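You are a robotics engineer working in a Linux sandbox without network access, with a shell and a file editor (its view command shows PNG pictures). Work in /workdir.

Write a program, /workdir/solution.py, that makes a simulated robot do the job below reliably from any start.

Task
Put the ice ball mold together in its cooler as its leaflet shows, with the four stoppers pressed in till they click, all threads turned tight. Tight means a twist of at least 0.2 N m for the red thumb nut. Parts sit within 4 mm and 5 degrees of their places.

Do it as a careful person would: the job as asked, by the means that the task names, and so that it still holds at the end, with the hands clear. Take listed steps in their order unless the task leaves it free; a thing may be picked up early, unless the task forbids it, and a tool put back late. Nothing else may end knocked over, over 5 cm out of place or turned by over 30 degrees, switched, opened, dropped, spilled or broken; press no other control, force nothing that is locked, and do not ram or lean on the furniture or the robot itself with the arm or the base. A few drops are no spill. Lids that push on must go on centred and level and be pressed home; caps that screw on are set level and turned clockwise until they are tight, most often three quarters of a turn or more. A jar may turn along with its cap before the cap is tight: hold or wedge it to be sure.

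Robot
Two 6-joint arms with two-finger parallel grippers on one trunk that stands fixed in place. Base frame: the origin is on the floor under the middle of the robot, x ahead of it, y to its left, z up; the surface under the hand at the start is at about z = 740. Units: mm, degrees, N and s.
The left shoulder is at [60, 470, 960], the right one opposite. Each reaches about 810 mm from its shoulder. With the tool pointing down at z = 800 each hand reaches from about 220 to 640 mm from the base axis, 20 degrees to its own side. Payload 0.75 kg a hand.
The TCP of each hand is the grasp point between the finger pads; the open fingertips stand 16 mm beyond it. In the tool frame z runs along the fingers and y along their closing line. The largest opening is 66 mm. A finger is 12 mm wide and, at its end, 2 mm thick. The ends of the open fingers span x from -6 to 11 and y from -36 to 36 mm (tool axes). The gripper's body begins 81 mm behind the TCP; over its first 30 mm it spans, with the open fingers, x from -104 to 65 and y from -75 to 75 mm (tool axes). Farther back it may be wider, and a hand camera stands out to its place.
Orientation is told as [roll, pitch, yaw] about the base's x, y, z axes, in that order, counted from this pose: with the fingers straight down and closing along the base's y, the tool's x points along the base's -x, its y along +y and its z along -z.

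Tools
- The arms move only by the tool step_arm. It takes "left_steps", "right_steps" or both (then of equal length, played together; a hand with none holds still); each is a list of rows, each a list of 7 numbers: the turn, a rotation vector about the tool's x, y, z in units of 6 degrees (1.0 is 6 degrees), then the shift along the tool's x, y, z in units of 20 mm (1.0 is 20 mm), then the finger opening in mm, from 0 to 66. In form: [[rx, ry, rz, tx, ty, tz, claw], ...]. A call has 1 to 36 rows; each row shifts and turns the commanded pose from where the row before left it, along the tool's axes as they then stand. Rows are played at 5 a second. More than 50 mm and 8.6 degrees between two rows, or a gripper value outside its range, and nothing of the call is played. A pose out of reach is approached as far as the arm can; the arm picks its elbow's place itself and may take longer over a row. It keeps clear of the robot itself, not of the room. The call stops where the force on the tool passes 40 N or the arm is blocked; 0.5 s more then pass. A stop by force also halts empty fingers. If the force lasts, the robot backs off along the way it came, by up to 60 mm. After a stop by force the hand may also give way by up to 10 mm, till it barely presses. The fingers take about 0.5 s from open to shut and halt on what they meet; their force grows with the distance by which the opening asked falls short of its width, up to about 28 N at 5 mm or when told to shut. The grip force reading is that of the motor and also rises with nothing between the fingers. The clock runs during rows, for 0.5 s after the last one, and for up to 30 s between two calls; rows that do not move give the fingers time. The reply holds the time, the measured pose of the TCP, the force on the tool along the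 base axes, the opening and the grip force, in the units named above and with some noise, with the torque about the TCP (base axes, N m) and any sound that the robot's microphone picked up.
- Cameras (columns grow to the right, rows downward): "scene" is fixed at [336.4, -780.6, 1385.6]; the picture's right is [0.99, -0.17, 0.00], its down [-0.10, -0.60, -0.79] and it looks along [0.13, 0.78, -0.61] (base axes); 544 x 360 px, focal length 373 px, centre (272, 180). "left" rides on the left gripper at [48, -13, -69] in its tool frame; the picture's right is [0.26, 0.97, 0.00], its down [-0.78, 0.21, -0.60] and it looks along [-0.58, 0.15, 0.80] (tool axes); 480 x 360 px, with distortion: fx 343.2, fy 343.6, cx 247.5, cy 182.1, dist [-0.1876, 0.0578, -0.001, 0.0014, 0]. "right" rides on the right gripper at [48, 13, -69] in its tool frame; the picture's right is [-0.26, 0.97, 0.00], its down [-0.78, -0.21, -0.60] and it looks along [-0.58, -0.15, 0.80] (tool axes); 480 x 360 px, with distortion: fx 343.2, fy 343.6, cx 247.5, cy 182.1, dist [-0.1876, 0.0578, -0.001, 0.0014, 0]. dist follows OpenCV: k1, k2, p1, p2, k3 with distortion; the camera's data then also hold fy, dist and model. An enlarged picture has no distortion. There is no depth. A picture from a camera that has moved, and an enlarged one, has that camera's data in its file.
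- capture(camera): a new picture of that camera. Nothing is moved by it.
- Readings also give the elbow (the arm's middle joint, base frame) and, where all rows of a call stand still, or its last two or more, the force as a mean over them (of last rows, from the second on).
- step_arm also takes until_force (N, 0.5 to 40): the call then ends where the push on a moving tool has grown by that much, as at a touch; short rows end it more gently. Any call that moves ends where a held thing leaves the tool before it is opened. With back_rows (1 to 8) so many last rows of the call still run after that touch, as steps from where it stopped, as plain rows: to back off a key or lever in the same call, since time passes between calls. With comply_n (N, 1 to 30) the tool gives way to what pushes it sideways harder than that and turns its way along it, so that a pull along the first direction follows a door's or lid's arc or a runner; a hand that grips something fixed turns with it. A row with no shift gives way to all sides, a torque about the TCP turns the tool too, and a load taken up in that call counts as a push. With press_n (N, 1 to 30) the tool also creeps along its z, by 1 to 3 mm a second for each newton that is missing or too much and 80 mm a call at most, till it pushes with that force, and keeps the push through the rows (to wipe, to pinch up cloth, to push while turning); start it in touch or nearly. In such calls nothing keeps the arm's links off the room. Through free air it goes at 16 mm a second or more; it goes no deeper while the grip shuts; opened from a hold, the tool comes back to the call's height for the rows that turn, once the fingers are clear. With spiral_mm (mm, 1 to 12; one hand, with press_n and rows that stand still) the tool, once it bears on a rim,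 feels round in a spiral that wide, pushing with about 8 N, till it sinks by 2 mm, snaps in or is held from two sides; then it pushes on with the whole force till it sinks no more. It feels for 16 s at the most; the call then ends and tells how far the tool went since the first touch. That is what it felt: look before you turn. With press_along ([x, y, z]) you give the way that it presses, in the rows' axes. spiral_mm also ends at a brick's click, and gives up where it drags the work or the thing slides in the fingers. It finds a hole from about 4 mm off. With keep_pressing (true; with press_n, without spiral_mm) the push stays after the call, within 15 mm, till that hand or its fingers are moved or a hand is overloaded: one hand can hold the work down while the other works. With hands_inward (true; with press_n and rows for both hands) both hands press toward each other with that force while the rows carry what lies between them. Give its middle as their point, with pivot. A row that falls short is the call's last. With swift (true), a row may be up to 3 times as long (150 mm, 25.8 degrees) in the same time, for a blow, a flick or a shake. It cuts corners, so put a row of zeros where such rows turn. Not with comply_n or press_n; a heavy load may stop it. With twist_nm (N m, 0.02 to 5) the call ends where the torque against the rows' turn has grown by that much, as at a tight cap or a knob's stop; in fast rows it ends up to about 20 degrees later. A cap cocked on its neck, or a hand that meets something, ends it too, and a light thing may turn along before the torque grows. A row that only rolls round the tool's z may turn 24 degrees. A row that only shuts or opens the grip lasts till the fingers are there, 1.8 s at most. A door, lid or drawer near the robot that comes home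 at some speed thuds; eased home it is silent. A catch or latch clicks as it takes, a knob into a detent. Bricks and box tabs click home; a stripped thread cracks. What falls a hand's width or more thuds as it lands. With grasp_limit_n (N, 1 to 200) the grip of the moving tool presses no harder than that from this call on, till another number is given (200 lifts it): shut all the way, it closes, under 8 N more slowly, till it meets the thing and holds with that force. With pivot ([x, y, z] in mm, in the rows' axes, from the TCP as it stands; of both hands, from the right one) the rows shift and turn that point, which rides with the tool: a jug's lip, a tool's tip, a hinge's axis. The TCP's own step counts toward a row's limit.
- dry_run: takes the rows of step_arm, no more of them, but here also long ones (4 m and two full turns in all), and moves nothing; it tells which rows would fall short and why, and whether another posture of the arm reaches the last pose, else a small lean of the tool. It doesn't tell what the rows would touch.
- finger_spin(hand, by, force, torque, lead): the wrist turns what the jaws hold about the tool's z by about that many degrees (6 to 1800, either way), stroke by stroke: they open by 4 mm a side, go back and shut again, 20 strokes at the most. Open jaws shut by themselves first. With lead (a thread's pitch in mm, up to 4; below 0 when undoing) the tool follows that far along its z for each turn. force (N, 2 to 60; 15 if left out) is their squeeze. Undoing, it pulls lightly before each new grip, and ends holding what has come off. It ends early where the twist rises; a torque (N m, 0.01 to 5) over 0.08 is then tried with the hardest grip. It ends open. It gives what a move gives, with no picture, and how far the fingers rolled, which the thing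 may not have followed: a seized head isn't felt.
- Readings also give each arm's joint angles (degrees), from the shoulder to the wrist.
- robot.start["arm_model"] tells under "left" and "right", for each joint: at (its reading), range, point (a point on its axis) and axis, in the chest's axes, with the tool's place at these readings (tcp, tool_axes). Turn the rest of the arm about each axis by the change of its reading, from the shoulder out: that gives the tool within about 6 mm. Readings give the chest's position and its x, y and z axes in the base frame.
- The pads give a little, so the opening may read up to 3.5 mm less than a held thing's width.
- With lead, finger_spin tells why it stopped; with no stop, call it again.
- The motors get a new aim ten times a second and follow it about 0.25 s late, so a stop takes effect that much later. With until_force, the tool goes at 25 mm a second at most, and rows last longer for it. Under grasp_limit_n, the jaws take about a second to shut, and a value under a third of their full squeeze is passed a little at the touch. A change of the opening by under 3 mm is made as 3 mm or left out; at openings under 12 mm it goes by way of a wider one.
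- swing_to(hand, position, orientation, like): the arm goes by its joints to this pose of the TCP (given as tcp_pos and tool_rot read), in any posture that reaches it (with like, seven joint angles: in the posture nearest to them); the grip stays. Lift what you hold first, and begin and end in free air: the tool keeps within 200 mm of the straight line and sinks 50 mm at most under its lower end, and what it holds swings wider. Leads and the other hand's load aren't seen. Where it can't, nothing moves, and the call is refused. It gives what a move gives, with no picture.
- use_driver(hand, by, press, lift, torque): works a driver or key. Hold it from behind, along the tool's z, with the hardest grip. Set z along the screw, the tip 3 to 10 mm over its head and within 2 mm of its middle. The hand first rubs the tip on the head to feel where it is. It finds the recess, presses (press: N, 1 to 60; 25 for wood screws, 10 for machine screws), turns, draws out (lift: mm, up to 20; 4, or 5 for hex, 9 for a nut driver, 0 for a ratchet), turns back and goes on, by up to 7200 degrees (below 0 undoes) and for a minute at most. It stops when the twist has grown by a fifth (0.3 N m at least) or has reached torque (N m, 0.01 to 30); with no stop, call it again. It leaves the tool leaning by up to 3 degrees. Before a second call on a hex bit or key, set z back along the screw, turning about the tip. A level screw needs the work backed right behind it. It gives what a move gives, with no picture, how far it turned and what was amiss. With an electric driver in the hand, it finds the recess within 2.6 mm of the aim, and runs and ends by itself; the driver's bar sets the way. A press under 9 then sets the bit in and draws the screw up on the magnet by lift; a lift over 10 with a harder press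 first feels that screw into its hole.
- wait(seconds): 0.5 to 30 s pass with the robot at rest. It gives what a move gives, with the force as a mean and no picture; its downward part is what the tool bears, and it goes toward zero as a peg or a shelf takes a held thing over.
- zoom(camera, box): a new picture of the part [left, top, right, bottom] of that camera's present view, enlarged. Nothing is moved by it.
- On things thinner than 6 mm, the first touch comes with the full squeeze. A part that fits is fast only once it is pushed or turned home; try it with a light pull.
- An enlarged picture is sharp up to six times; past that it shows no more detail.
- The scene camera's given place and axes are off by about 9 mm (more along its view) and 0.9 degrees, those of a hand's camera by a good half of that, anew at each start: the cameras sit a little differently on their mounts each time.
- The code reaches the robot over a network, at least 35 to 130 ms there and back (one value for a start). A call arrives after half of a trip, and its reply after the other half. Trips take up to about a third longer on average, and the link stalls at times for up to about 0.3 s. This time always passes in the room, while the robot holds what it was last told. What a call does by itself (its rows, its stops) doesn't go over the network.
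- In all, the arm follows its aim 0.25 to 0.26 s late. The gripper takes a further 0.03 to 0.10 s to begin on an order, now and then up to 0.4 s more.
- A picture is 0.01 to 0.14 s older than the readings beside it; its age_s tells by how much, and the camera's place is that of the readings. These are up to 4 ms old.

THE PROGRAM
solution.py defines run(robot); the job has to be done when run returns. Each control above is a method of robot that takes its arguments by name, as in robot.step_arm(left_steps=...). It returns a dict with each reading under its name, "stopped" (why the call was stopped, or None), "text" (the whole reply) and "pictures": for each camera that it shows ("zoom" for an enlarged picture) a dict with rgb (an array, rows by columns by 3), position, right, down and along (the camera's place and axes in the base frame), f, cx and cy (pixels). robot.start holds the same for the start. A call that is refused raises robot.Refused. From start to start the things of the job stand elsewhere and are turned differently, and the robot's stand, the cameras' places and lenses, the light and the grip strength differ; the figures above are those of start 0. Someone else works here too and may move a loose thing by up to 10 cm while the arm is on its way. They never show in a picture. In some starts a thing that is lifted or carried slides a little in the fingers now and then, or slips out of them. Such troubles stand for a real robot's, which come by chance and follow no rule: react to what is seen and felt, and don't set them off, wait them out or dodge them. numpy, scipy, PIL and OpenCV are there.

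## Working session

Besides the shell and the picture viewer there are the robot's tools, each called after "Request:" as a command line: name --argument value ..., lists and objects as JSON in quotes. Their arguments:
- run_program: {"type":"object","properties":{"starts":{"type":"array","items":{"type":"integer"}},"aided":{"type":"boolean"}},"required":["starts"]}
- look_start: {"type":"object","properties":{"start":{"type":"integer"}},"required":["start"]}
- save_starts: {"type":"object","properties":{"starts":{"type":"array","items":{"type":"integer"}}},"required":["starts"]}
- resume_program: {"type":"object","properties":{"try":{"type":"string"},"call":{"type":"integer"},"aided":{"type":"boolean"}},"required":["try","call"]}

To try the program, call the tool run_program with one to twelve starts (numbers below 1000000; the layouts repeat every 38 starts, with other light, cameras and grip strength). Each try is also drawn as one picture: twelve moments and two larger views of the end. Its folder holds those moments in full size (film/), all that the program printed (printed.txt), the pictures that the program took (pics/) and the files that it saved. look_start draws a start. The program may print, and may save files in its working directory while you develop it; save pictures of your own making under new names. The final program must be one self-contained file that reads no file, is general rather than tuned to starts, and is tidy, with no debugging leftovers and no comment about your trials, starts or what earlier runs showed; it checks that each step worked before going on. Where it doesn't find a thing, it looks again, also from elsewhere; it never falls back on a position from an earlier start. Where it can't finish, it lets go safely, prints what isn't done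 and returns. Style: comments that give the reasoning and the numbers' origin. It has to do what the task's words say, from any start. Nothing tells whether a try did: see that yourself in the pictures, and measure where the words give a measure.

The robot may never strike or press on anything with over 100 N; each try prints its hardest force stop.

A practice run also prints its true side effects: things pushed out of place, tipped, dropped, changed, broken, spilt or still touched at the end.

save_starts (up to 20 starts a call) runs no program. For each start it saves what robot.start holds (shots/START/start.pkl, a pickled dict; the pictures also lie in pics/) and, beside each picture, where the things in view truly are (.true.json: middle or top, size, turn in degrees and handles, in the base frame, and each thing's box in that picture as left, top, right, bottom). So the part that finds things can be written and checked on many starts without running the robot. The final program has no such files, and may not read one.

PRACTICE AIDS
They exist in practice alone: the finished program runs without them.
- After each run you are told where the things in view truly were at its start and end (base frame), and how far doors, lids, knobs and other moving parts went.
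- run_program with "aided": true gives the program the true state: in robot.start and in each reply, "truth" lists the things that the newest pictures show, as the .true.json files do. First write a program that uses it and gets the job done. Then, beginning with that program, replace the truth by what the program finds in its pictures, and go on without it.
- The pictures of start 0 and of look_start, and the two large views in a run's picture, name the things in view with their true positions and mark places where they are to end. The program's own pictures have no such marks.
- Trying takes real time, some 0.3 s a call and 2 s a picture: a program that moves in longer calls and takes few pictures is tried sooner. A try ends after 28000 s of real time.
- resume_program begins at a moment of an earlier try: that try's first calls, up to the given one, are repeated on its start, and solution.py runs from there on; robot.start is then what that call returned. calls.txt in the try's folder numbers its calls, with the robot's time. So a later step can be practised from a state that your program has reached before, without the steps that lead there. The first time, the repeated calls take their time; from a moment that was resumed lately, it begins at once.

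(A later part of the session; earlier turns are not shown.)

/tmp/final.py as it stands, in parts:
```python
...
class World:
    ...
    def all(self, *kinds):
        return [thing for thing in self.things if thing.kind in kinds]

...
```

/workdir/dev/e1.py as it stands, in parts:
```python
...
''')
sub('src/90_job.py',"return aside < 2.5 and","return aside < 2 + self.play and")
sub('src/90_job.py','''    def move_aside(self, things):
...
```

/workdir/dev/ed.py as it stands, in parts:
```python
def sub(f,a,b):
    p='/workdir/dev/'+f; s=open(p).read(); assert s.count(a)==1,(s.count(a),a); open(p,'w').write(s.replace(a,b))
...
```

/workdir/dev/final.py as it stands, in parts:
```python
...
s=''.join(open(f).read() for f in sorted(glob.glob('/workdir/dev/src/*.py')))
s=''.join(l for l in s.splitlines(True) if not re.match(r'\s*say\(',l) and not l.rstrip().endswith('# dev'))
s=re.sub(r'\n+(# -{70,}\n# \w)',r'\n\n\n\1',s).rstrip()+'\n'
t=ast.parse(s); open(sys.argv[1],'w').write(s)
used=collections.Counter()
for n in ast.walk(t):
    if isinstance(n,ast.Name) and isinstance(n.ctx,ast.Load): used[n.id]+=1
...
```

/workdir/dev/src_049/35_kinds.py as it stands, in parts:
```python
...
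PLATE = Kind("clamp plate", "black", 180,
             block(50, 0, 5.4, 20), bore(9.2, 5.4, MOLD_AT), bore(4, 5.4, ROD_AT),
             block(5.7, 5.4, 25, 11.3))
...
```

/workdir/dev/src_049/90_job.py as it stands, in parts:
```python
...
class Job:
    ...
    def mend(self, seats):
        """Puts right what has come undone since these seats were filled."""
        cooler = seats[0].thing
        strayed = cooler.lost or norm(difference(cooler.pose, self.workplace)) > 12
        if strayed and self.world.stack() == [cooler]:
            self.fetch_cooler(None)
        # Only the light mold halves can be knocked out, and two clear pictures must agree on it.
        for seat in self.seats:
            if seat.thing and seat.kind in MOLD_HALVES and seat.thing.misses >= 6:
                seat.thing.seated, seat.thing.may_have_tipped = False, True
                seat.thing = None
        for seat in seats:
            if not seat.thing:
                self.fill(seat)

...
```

```bash
cd /workdir/dev && export OMP_NUM_THREADS=1 OPENBLAS_NUM_THREADS=1; python3 - <<'E'
from ed import *
sub('src/90_job.py','''        # Only the light mold halves can be knocked out, and two clear pictures must agree on it.
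        for seat in self.seats:
''','''        # Until the plate is on, a light mold half can be knocked out. Two pictures must agree on that.
        for seat in [] if self.world.all(PLATE)[0].seated else self.seats:
''')
E
python3 final.py /tmp/final.py; cat src/00_head.py src/20_kin.py src/35_kinds.py
```

```text
unused local eye in facing
unused local self in hides
unused local eye in hides
2662 lines; over 110: 0 over 100: 77 longest 108 False
"""Puts the ice ball mold together in its cooler."""

from collections import namedtuple
from contextlib import suppress
from functools import cached_property, lru_cache
from itertools import product

import cv2
import numpy as np
from scipy.spatial.transform import Rotation

# ----------------------------------------------------------------------------
# The arm. Lengths and ranges are those of robot.start["arm_model"]; the left
# arm's waist and roll joints count the other way round.
# ----------------------------------------------------------------------------

SIDE = {"left": 1, "right": -1}
SHOULDER = {hand: np.array([60.0, 470.0 * s, 960.0]) for hand, s in SIDE.items()}
UPPER_ARM, ELBOW_CRANK, FOREARM, WRIST_TO_TCP = 305.85, 11.23, 300.0, 199.8
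JOINT_LOW = np.array([-175.0, -104.0, 2.0, -175.0, -105.0, -175.0])
JOINT_HIGH = np.array([175.0, 70.0, 178.0, 175.0, 126.0, 175.0])
JOINT_AXIS = (2, 1, 1, 0, 1, 0)
FINGERS_DOWN = rot_y(180)
LINKS = (np.eye(4), rot_y(ELBOW_CRANK - 90), pose((UPPER_ARM, 0, 0), (0, -ELBOW_CRANK, 0)),
         pose((FOREARM, 0, 0)), np.eye(4), np.eye(4))
FLANGE = pose((WRIST_TO_TCP, 0, 0), (0, 90, 0))


def forward(hand, q):
    """The tool's pose and its Jacobian (mm and degrees for each degree of a joint)."""
    T = pose(SHOULDER[hand])
    axes, points = np.zeros((6, 3)), np.zeros((6, 3))
    for j, (link, axis) in enumerate(zip(LINKS, JOINT_AXIS)):
        T = T @ link @ pose(rotvec=np.eye(3)[axis] * q[j])
        axes[j], points[j] = T[:3, axis], T[:3, 3]
    T = T @ FLANGE
    return T, np.vstack([np.cross(axes, T[:3, 3] - points).T * RAD, axes.T])


def weight_torques(q, T, J):
    """N m about each joint, with the arm's mass lumped at the elbow, the wrist and the TCP."""
    elbow = UPPER_ARM * np.sin((q[1] + ELBOW_CRANK) * RAD) * np.eye(6)[1]
    wrist = -(carried(-WRIST_TO_TCP * T[:3, 2]) @ J)[2] / RAD
    return 9.81e-3 * (0.8 * elbow + 0.82 * wrist - 0.36 * J[2] / RAD)


def wrist_of(hand, T):
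    """From the shoulder to the point where the three wrist axes meet."""
    return T[:3, 3] - WRIST_TO_TCP * T[:3, 2] - SHOULDER[hand]


def inverse(hand, T):
    """Joint angles with the elbow up and the wrist bent down; a stretched arm if too far."""
    w = wrist_of(hand, T)
    d = min(norm(w), UPPER_ARM + FOREARM - 1e-6)
    bend = np.arccos((d * d - UPPER_ARM ** 2 - FOREARM ** 2) / (2 * UPPER_ARM * FOREARM))
    rise = np.arctan2(w[2], norm(w[:2])) + np.arcsin(FOREARM * np.sin(bend) / d)
    q = [heading(w), 90 - rise / RAD - ELBOW_CRANK, bend / RAD + ELBOW_CRANK]
    W = inv(rot_z(q[0]) @ rot_y(q[1] + q[2] - 90)) @ T @ inv(FLANGE)
    return np.array(q + [np.arctan2(W[1, 0], -W[2, 0]) / RAD,
                         np.arccos(np.clip(W[0, 0], -1, 1)) / RAD,
                         np.arctan2(W[0, 1], W[0, 2]) / RAD])


def tool_pose(position, azimuth, lean=0.0, roll=0.0):
    """Fingers down, their tips leaning toward the azimuth, then rolled about their own axis."""
    return pose(position) @ rot_z(azimuth) @ rot_y(-lean) @ FINGERS_DOWN @ rot_z(roll)


def bearing(hand, position):
    return heading(np.asarray(position)[:2] - SHOULDER[hand][:2])


# ----------------------------------------------------------------------------
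# The kit. Sizes were measured in the cameras' pictures. A part's origin is the
# middle of its underside, and its x axis runs along its tab or through its rods.
# ----------------------------------------------------------------------------

TABLE, BOARD, TRUNK_FRONT = 740.0, 8.0, 130.0
MOLD_AT, ROD_AT = (34.0, 34.0), (61.0, 0.0)


class Kind:
    """A sort of thing. It looks the same after a turn by `period`, which is 0 if it is round.

    `rests` are the ways to lay it down, best first: its tilt and its origin's height.
    """

    def __init__(self, name, colour, period, *sweeps, rests=((0, 0),)):
        self.name, self.colour, self.period, self.rests = name, colour, period, rests
        self.shape = Shape(*sweeps)
        self.body = sweeps[0]
        radii, heights = self.body.profile.T
        self.radius = radii.max()
        self.levels = heights[radii == self.radius]

    def __repr__(self):
        return self.name


@lru_cache(maxsize=None)
def squashed(kind, share):
    return Shape(*kind.shape.sweeps, squash=share)


def block(radius, bottom, top, longer=None, at=(0, 0)):
    return Sweep([(0, bottom), (radius, bottom), (radius, top), (0, top)], longer, at)


def bore(radius, top, at):
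    return Sweep([(radius + 1, top), (radius, top), (radius, 0), (radius + 1, 0)], None, at, True)


COOLER = Kind("cooler", "teal", 90,
              Sweep([(0, 0), (85, 0), (85, 48), (75.3, 48), (75.3, 56), (72.3, 56), (72.3, 10),
                     (0, 10)], 0))
PAN = Kind("water pan", "white", 180,
           Sweep([(0, 0), (67.7, 0), (70, 1), (71, 3.3), (71, 30), (69, 30), (69, 3), (0, 3)], 0),
           block(5.6, 3, 28.4, 14))
CARRIER = Kind("carrier", "grey", 180,
               block(71, 0, 6, 0), bore(18.6, 6, MOLD_AT),
               Sweep([(0, 6), (7, 6), (7, 39), (6, 40), (0, 40)]),
               Sweep([(0, 6), (3, 6), (3, 81), (2, 82), (0, 82)], at=ROD_AT))
CUP = Kind("cup", "blue", 0,
           Sweep([(0, 0), (18, 0), (18, 5), (28, 5), (28, 29), (24.4, 29), (23.6, 36), (21.4, 36),
                  (20, 28), (15, 21), (8, 16), (0, 14.5)]),
           rests=((0, 0), (90, 28)))
DOME = Kind("dome", "white", 0,
            Sweep([(0, 0), (28, 0), (28, 18.3), (26, 23), (23.4, 28), (18.8, 31), (8, 31), (8, 44),
                   (7, 45), (5, 45), (4.1, 44), (4.1, 30)]),
            rests=((0, 0), (90, 28)))
PLATE = Kind("clamp plate", "black", 180,
             block(50, 0, 5.4, 20), bore(9.2, 5.4, MOLD_AT), bore(4, 5.4, ROD_AT),
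             block(5.7, 5.4, 25, 11.3))
NUT = Kind("thumb nut", "red", 0,
           Sweep([(3.3, 0), (7.3, 0), (7.3, 5.7), (13, 5.7), (13, 15.3), (3.3, 15.3), (3.3, 0.1)]),
           rests=((0, 0), (90, 13)))
STOPPER = Kind("stopper", "orange", 0,
               Sweep([(0, 0), (3.1, 0), (3.9, 0.8), (3.9, 9), (6.5, 9), (8, 10.5), (8, 21.5),
                      (6.5, 23), (0, 23)]),
               rests=((90, 8), (0, 0)))
HOOD = Kind("hood", "teal", 90,
            Sweep([(0, 86), (76, 86), (76, 0), (85, 0), (85, 95.2), (0, 95.2)], 0),
            Sweep([(0, 95.2), (8.6, 95.2), (8.6, 104), (15.7, 106), (15.7, 118), (13.7, 120),
                   (0, 120)]))
SMALL_BOARD = Kind("small board", "wood", 180, block(120, 0, BOARD, 15))
LARGE_BOARD = Kind("large board", "wood", 180, block(160, 0, BOARD, 20))
SOCKET = Kind("socket", "wood", 0, Sweep([(4.2, 0), (9, 0), (9, 12), (4.2, 12), (4.2, 0.1)]))
BOARDS = (SMALL_BOARD, LARGE_BOARD)
LARGE_PARTS, MOLD_HALVES, SMALL_PARTS = (COOLER, HOOD, PAN, CARRIER, PLATE), (CUP, DOME), (NUT, STOPPER)
PARTS, SQUARE_PARTS = LARGE_PARTS + MOLD_HALVES + SMALL_PARTS, (PAN, CARRIER)
KIT = {COOLER: 1, PAN: 1, CARRIER: 1, PLATE: 1, HOOD: 1, CUP: 4, DOME: 4, NUT: 2, STOPPER: 4,
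       SMALL_BOARD: 1, LARGE_BOARD: 1, SOCKET: 4}


# ----------------------------------------------------------------------------
# The gripper, in tool axes. The fingers are wedges whose tips toe in a little.
# ----------------------------------------------------------------------------

FINGERTIP, WIDE_OPEN = 16.0, 66.0
PADS = np.array([3.0, 0.0, 11.0])


def finger_point(gap, side, back, across, out):
    """`back` mm behind the tip; `across` runs from 0 to 1 along x, `out` from pad to back."""
    x = (1 - across) * (-1.1 - 0.355 * back) + across * (8.8 + 0.2 * back)
    y = gap / 2 + (1 - out) * 0.1 * back + out * (2 + 0.435 * back)
    return np.array([x, side * y, FINGERTIP - back])


def box_skin(*spans):
    """Points about 12 mm apart on a box."""
    grid = np.array(list(product(*(np.linspace(a, b, int((b - a) / 12) + 2) for a, b in spans))))
    return grid[((grid == grid.min(0)) | (grid == grid.max(0))).any(axis=1)]


@lru_cache(maxsize=None)
def finger_skin(gap, side, narrowest=None):
    """Points on a finger, or on the space that it sweeps in closing to the narrowest gap.

    They lie closer together than a rod is thick.
    """
    points = []
    for back in (0, 3, 6, *range(10, 81, 5)):
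        corners = [finger_point(gap if out or narrowest is None else narrowest, side, back, across, out)
                   for across, out in ((0, 0), (1, 0), (1, 1), (0, 1))]
        for a, b in zip(corners, np.roll(corners, -1, axis=0)):
            count = int(norm(b - a) / min(2.5 + back / 8, 5.5)) + 1
            points += list(np.linspace(a, b, count, endpoint=False))
    return np.array(points)


# The fingers' rail, a bracket behind it, the hand's camera and the wrist, each 5 mm oversize.
HAND_BODY = (box_skin((-33, 41), (-80, 80), (-106, -76)), box_skin((-117, -20), (-27, 27), (-150, -90)),
             box_skin((25, 70), (-35, 35), (-105, -55)), box_skin((-35, 35), (-40, 40), (-230, -106)))


class FingerEdges:
    """The edges that outline both fingertips in the hand's own camera; used like a Shape."""

    middle = UP * FINGERTIP

    def __init__(self, gap):
        ends = [((2, 0, 0), (26, 0, 0), (-1, 0, 0)), ((2, 1, 1), (26, 1, 1), (1, 1, 0)),
                ((0, 0.15, 0), (0, 0.85, 0), (0, -1, 0))]
        rows = []
        for side, (a, b, out) in product((1, -1), ends):
            a, b = finger_point(gap, side, *a), finger_point(gap, side, *b)
            rows += [np.r_[point, unit(b - a), np.multiply(out, (1, side, 1))]
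                     for point in np.linspace(a, b, int(norm(b - a)))]
        self.point, self.direction, self.outward = np.split(np.array(rows), 3, axis=1)
        self.length = np.ones(len(rows))

    def facing(self, eye):
        return np.arange(len(self.point)), self.length > 0

    def hides(self, points, eye):
        return np.zeros(len(points), bool)
```

```bash
cd /workdir/dev && cat src/30_shape.py; sed '/^class Sighting/,$d' src/40_view.py; grep -n "open(\|pickle\|import\|print(\|say\b\|truth" /tmp/final.py
```

```text
# ----------------------------------------------------------------------------
# Solid models. Every part is a few profiles swept round a circle or a
# rectangle, and is the same when mirrored in x or in y.
# ----------------------------------------------------------------------------


class Sweep:
    """A profile of (radius, height) corners, given anticlockwise round the material.

    With `longer` it is swept round a rectangle whose half sides are radius + longer and
    radius. The profile's two ends make no edges. A bore takes material away instead.
    """

    CELL, MARGIN = 0.25, 20.0

    def __init__(self, profile, longer=None, at=(0, 0), bore=False):
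        self.profile = np.array(profile, float)
        self.longer, self.at, self.bore = longer, np.array(at, float), bore
        size = ((self.profile.max(0) + 2 * self.MARGIN) / self.CELL).astype(int)
        corners = np.round((self.profile + self.MARGIN) / self.CELL).astype(np.int32)
        corners[self.profile[:, 0] == 0, 0] = 0
        inside = cv2.fillPoly(np.zeros(size[::-1], np.uint8), [corners], 1)
        self.field = self.CELL * (cv2.distanceTransform(1 - inside, cv2.DIST_L2, 5)
                                  - cv2.distanceTransform(inside, cv2.DIST_L2, 5))

    def radius_of(self, points):
        x, y = np.abs(points[..., 0]) - self.at[0], np.abs(points[..., 1]) - self.at[1]
        return np.sqrt(x * x + y * y) if self.longer is None else np.maximum(x - self.longer, y)

    def distance(self, points):
        r = self.radius_of(points)
        if self.bore:
            return self.profile[1, 0] - r
        rows, cols = self.field.shape
        col = np.clip((r + self.MARGIN) / self.CELL + 0.5, 0, cols - 1)
        row = np.clip((points[..., 2] + self.MARGIN) / self.CELL + 0.5, 0, rows - 1)
        return self.field[row.astype(int), col.astype(int)]

    def outline(self, radius):
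        """Points round the sweep at one radius, their outward directions and their spacing."""
        if self.longer is None:
            angle = np.arange(72) * 5 * RAD
            out = np.column_stack([np.cos(angle), np.sin(angle), 0 * angle])
            return radius * out, out, radius * 5 * RAD
        half = np.array([radius + self.longer, radius, 0])
        points, outs = [], []
        for out in np.array([(1, 0, 0), (0, 1, 0), (-1, 0, 0), (0, -1, 0)], float):
            along = np.cross(UP, out)
            n = int(max(abs(along @ half) - 2.5, 0) / 1.5)
            points += [out * half + along * 1.5 * k for k in range(-n, n + 1)]
            outs += [out] * (2 * n + 1)
        return np.array(points), np.array(outs), 1.5

    def edges(self):
        """Rows of point, direction, the normals of the two faces that meet there, and length."""
        def rows(point, direction, one, other, length):
            columns = np.broadcast_arrays(point, direction, one, other)
            return np.column_stack(list(columns) + [np.full(len(columns[0]), length)])

        found = []
        slope = unit(np.diff(self.profile, axis=0))
        for k, (radius, height) in enumerate(self.profile[1:-1]):
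            points, out, spacing = self.outline(radius)
            one, other = (out * dz - UP * dr for dr, dz in slope[k:k + 2])
            found.append(rows(points + UP * height, np.cross(UP, out), one, other, spacing))
        sides = 72 if self.longer is None else 4
        angle = np.arange(sides) * 2 * np.pi / sides
        out = np.column_stack([np.cos(angle), np.sin(angle), 0 * angle])
        nxt = np.roll(out, -1, axis=0)
        corner = unit(out + nxt) if self.longer is None else out + nxt
        for a, b, (dr, dz) in zip(self.profile, self.profile[1:], slope):
            n = int(norm(b - a) / 1.5) if abs(dz) > 0.2 else 0
            for k in range(n):
                radius, height = a + (b - a) * (k + 0.5) / n
                points = corner * (radius + np.array([self.longer or 0, 0, 0])) + UP * height
                found.append(rows(points, unit(corner * dr + UP * dz), out * dz - UP * dr,
                                  nxt * dz - UP * dr, norm(b - a) / n))
        found = np.vstack(found)
        places = sorted({(sx * self.at[0], sy * self.at[1]) for sx in (1, -1) for sy in (1, -1)})
        return np.vstack([found + np.r_[place, np.zeros(11)] for place in places])


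class Shape:
    """A part's solid: its distance field, and its edges as a camera sees them.

    A soft part in a grip is narrower along its y, by the factor `squash`.
    """

    def __init__(self, *sweeps, squash=1.0):
        self.sweeps, self.scale = sweeps, np.array([1, squash, 1])
        edges = np.vstack([sweep.edges() for sweep in sweeps])
        point, direction, one, other = np.split(edges[:, :12], 4, axis=1)
        self.point, self.direction = point * self.scale, unit(direction * self.scale)
        self.one, self.other = unit(one / self.scale), unit(other / self.scale)
        self.length = edges[:, 12]
        self.outward = unit(self.one + self.other)
        self.sharp = np.sum(self.one * self.other, axis=1) < 0.8
        self.height = self.point[:, 2].max()
        self.bounds = np.array([self.point.min(axis=0) - 1, self.point.max(axis=0) + 1])
        self.middle = UP * self.height / 2
        self.reach = norm(self.point - self.middle, axis=1).max()

    def distance(self, points):
        """Signed distance of points from the solid, true up to about 20 mm."""
        d, points = np.full(points.shape[:-1], np.inf), points / self.scale
        for sweep in self.sweeps:
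            d = (np.maximum if sweep.bore else np.minimum)(d, sweep.distance(points))
        return d

    def hides(self, points, eye, margin=0.0):
        """Which points have this solid between them and the eye, by marching along the rays."""
        ray = unit(eye - points) + 1e-9
        walls = (self.bounds[:, None] - points) / ray
        begin = np.maximum(walls.min(axis=0).max(axis=1), 0)
        end = walls.max(axis=0).min(axis=1)
        near = np.flatnonzero(end > begin)
        hidden = np.zeros(len(points), bool)
        if len(near):
            counts = ((end - begin)[near] / 1.2).astype(int) + 1
            which = np.repeat(near, counts)
            steps = 1.2 * (np.arange(len(which)) - np.repeat(np.cumsum(counts) - counts, counts))
            marched = points[which] + ray[which] * (begin[which] + steps)[:, None]
            hidden[which[self.distance(marched) < margin]] = True
        return hidden

    def facing(self, eye):
        """Edges that show from the eye unless something hides them, and which are outlines."""
        one = np.sum((eye - self.point) * self.one, axis=1) > 0
        other = np.sum((eye - self.point) * self.other, axis=1) > 0
        index = np.flatnonzero((one != other) | (one & other & self.sharp))
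        return index, (one != other)[index]


# ----------------------------------------------------------------------------
# Pictures. Colour tells roughly where a thing is; its edges tell exactly.
# ----------------------------------------------------------------------------


def ramp(value, none, full):
    return np.clip((value - none) / (full - none), 0, 1)


class View:
    """One picture without distortion. Points are given in the camera's axes."""

    def __init__(self, picture):
        self.f = picture["f"]
        self.centre = np.array([picture["cx"], picture["cy"]]) - 0.5
        self.image = cv2.GaussianBlur(np.asarray(picture["rgb"], np.float32), (0, 0), 0.7)
        self.size = np.array(self.image.shape[1::-1])
        self.clear = np.zeros(self.image.shape[:2], np.uint8)
        self.clear[4:-4, 4:-4] = 1
        self.clear[max(int(self.centre[1] + 0.44 * self.f), 0):] = 0   # the camera's own housing

    def project(self, points):
        return self.f * points[..., :2] / np.maximum(points[..., 2:], 1.0) + self.centre

    def blank(self, layer, points, margin):
        """Clears what a convex body hides in a layer, and `margin` pixels round it."""
        points = points[points[:, 2] > 5]
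        if len(points) > 2:
            hull = cv2.convexHull(np.clip(self.project(points), -2e4, 2e4).astype(np.int32))
            cv2.fillConvexPoly(layer, hull, 0)
            cv2.polylines(layer, [hull], True, 0, 2 * int(margin) + 1)

    @staticmethod
    def sample(layer, pixels, how=cv2.INTER_LINEAR):
        grid = np.clip(pixels, -2e4, 2e4).astype(np.float32)
        if grid.ndim == 3:
            return cv2.remap(layer, grid, None, how, borderMode=cv2.BORDER_REPLICATE)
        return View.sample(layer, grid[None], how)[0] if len(grid) else layer[0, :0]

    @cached_property
    def colours(self):
        """For each colour, how much each pixel looks like it (0 to 1).

        The limits are log ratios to green, which shade and exposure leave alone. They lie
        midway between the kit's colours and the wood's, which is at about 0.27 and -0.32.
        """
        log = np.log(cv2.GaussianBlur(self.image, (0, 0), 0.7) + 8)
        light, red, blue = log[..., 1], log[..., 0] - log[..., 1], log[..., 2] - log[..., 1]
        warm = red - blue
        wood = (abs(red - 0.27) < 0.2) & (abs(blue + 0.34) < 0.2) & (warm > 0.3) & (light > 4.3)
        enough = wood.mean() > 0.05
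        bright = light - (np.median(light[wood]) if enough else 5.0)
        wood_warm = np.clip(np.median(warm[wood]), 0.48, 0.75) if enough else 0.7
        neutral = ramp(warm - wood_warm, -0.22, -0.34) * ramp(red, -0.2, -0.1)
        teal = ramp(red, -0.04, -0.14) * ramp(blue, -0.2, -0.1) * ramp(blue, 0.26, 0.18)
        return {"teal": teal,
                "blue": ramp(red, -0.1, -0.2) * ramp(blue, 0.14, 0.24),
                "red": ramp(red, 0.38, 0.52) * ramp(red + blue, 0.15, 0.35),
                "orange": (ramp(warm + 0.3 * ramp(self.image[..., 0], 235, 252), 0.85, 1.1)
                           * ramp(red + blue, 0.3, 0.1) * ramp(bright + red, -0.9, -0.5)),
                "white": neutral * ramp(bright, -0.3, 0.05),
                "grey": neutral * ramp(bright, -0.7, -0.4) * ramp(bright, 0.55, 0.25),
                "black": ramp(warm, 0.6, 0.4) * ramp(red, -0.2, -0.1) * ramp(bright, -0.05, -0.35),
                "wood": np.float32((abs(red - 0.22) < 0.24) & (abs(blue + 0.34) < 0.26) & (warm > 0.2))}

    @cached_property
    def grain(self):
        """Edge directions as doubled angles, so that light-to-dark and dark-to-light agree."""
        dx, dy = (cv2.Sobel(self.image, -1, *order) / 8 for order in ((1, 0), (0, 1)))
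        xx, yy, xy = (np.einsum("ijk,ijk->ij", a, b) for a, b in ((dx, dx), (dy, dy), (dx, dy)))
        weight = self.clear / (xx + yy + 100)
        return cv2.GaussianBlur(np.dstack([(xx - yy) * weight, 2 * xy * weight]), (0, 0), 2)

    def best_shift(self, pixels, normals, colour, reach):
        """The shift within reach that lays an outline on edges with the colour just inside."""
        keep = np.linspace(0, len(pixels) - 1, min(len(pixels), 80)).astype(int)
        pixels, normals = pixels[keep], normals[keep]
        steps = np.linspace(-reach, reach, 2 * min(int(reach / 2) + 1, 20) + 1)
        shifts = np.dstack(np.meshgrid(steps, steps)).reshape(-1, 2)
        moved = pixels + shifts[:, None]
        nx, ny = normals.T
        score = np.einsum("ijk,kj->i", self.sample(self.grain, moved), [nx * nx - ny * ny, 2 * nx * ny])
        inside, outside = (self.sample(self.colours[colour], moved + d * normals) for d in (-3, 3))
        score += 0.1 * ((inside - outside) * self.sample(self.clear, moved)).sum(axis=1)
        return shifts[np.argmax(score / len(pixels) - 0.02 * (norm(shifts, axis=1) / reach) ** 2)]

    def edges_across(self, pixels, normals, reach):
        """The four strongest edges within reach along each normal: offsets and weights."""
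        steps = np.arange(-reach - 1, reach + 1.01, 0.5)
        lines = pixels[:, None] + steps[:, None] * normals[:, None]
        along = normals[:, None, ::-1] * (1, -1)
        profile = sum(self.sample(self.image, lines + a * along, cv2.INTER_CUBIC)
                      for a in (-1.5, 0, 1.5)) / 3
        slope = norm(profile[:, 2:] - profile[:, :-2], axis=2)
        before, here, after = slope[:, :-2], slope[:, 1:-1], slope[:, 2:]
        peak = (here > before) & (here >= after)
        offset = steps[2:-2] + peak * (before - after) / np.minimum(before - 2 * here + after, -1e-6) / 4
        # A slope of 5 grey levels a pixel is about twice the cameras' grain.
        weight = peak * here ** 2 / (here ** 2 + 25) * here / (slope.max(1, keepdims=True) + 1e-6)
        best = np.argsort(-weight, axis=1)[:, :4]
        return np.take_along_axis(offset, best, 1), np.take_along_axis(weight, best, 1)


# The part of the table that the hands can get at, as spans of x and y.
WORKSPACE = ((230, 800), (-650, 650))


def likely_places(glance, kind, ground):
    """Poses, best first, where a picture shows a kind's colour in the shape of its footprint.

    The colour is laid onto the levels of the body's bottom and top: only the footprint has it
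    on both.
    """
    view, cell = glance.view, 4.0
    xs, ys = (np.arange(low, high, cell) for low, high in WORKSPACE)
    layer = view.clear * (view.colours[kind.colour] - 0.5)
    carved = np.min([view.sample(layer, glance.grid(xs, ys, ground + z)) for z in kind.levels], axis=0)
    yaws = np.arange(0, 180 if kind.body.longer else 90, 6) if kind.period else [0]
    scores = np.array([cv2.filter2D(carved, -1, footprint(kind, yaw, cell),
                                    borderType=cv2.BORDER_CONSTANT) for yaw in yaws])
    best, places = scores.max(axis=0), []
    while best.max() > 0.3 and len(places) < 2 * KIT[kind] + 1:
        i, j = np.unravel_index(best.argmax(), best.shape)
        places.append(pose((xs[i], ys[j], ground), UP * yaws[scores[:, i, j].argmax()]))
        cv2.circle(best, (int(j), int(i)), int(1.6 * kind.radius / cell), 0, -1)
    return places


def likely_board(glances, kind, near, front):
    """A board's pose within 60 mm of a point, roughly square to the table.

    It is only a little lighter than the table, so its rim is summed over all pictures. The
    table's own front edge, which would outshine that rim, is left out.
    """
    cell, half = 2.0, int(kind.shape.reach / 2)
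    xs, ys = (centre + cell * np.arange(-half - 30, half + 31) for centre in near[:2])
    total = count = 0.0
    for glance in glances:
        view, pixels = glance.view, glance.grid(xs, ys, TABLE + BOARD)
        bare = cv2.erode(view.sample(view.clear * view.colours["wood"], pixels), np.ones((5, 5)))
        light = np.log(view.sample(view.image, pixels)[..., 1] + 8)
        total, count = total + bare * np.tanh(np.array(np.gradient(light)) / 0.06), count + bare
    total[:, xs < front + 15] = 0
    slopes, yaws, scores = np.float32(total / (count + 1)), np.arange(80, 100.1, 0.5), []
    x, y = np.mgrid[-half:half + 1, -half:half + 1] * cell
    for yaw in yaws:
        beyond = kind.body.radius_of(apply(rot_z(-yaw), np.dstack([x, y, 0 * x]))) - kind.radius
        rim = np.float32(np.gradient(ramp(beyond, 1, -1)))
        scores.append(sum(cv2.matchTemplate(a, b, cv2.TM_CCORR) for a, b in zip(slopes, rim)))
    k, i, j = np.unravel_index(np.argmax(scores), np.shape(scores))
    return pose((xs[i + half], ys[j + half], TABLE), UP * yaws[k])


def likely_front(glances, behind):
    """The x of the table's front edge: the strongest step of colour on which all pictures agree."""
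    xs, ys = np.arange(TRUNK_FRONT + 50, behind, 1.5), np.arange(-400, 400, 4.0)
    total = count = 0.0
    for glance in glances:
        view, pixels = glance.view, glance.grid(xs, ys, TABLE)
        shown = cv2.erode(view.sample(view.clear, pixels), np.ones((5, 3)))[..., None]
        light = np.log(view.sample(view.image, pixels) + 8)
        total, count = total + shown * np.tanh(np.gradient(light, axis=0) / 0.06), count + shown
    return xs[norm(np.mean(total / (count + 1), axis=1), axis=1).argmax()]


@lru_cache(maxsize=None)
def footprint(kind, yaw, cell):
    """A filter that gives the mean over a footprint less the mean over a band round it."""
    n = int((kind.shape.reach + 16) / cell) if kind.period else int(kind.radius / cell) + 3
    x, y = np.mgrid[-n:n + 1, -n:n + 1] * cell
    points = apply(rot_z(-yaw), np.dstack([x, y, 0 * x]))
    beyond = kind.body.radius_of(points) - kind.radius
    inside, band = beyond <= 0, beyond <= 3 * cell
    for sweep in kind.shape.sweeps:
        if sweep.bore:
            inside &= sweep.distance(points) < 0
    band &= ~inside
    inside &= beyond > -40
    return (inside / inside.sum() - band / band.sum()).astype(np.float32)


3:from collections import namedtuple
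4:from contextlib import suppress
5:from functools import cached_property, lru_cache
6:from itertools import product
8:import cv2
9:import numpy as np
10:from scipy.spatial.transform import Rotation
572:    scores = np.array([cv2.filter2D(carved, -1, footprint(kind, yaw, cell),
620:def footprint(kind, yaw, cell):
2656:            print(f"Not done: {name}, and the steps after it: {trouble}.")
2659:        print("The mold is together and the hood is on the cooler.")
```

```bash
cd /workdir/dev && export OMP_NUM_THREADS=1 OPENBLAS_NUM_THREADS=1; python3 - <<'E'
from ed import *
sub('src/00_head.py','''"""Puts the ice ball mold together in its cooler."""''','''"""Puts the ice ball mold together in its cooler.

The hands' cameras find the parts by fitting solid models to their pictures. The cooler is slid
to where both hands reach into it, and is filled in the leaflet's order: water pan, carrier, four
cups, four domes, clamp plate, two thumb nuts, four stoppers, hood. Each part is looked at before
it is taken, while it is held and once it is in its place; a step that goes wrong is begun anew.
"""''')
E
cp -r src src_050; python3 final.py /workdir/solution.py && cp /workdir/solution.py final_050.py && cd /tmp && python3 -c "
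import importlib.util as u; s=u.spec_from_file_location('s','/workdir/solution.py'); m=u.module_from_spec(s); s.loader.exec_module(m); print(m.run)"; ls /workdir/runs | sed 's/.*start//' | sort -nu | tail -14 | tr '\n' ' '
```

```text
unused local eye in facing
unused local eye in hides
unused local self in hides
2668 lines; over 110: 0 over 100: 77 longest 108 False
<function run at 0x7f073a3709a0>
330 332 347 348 351 352 353 356 358 362 364 369 371 374 
```

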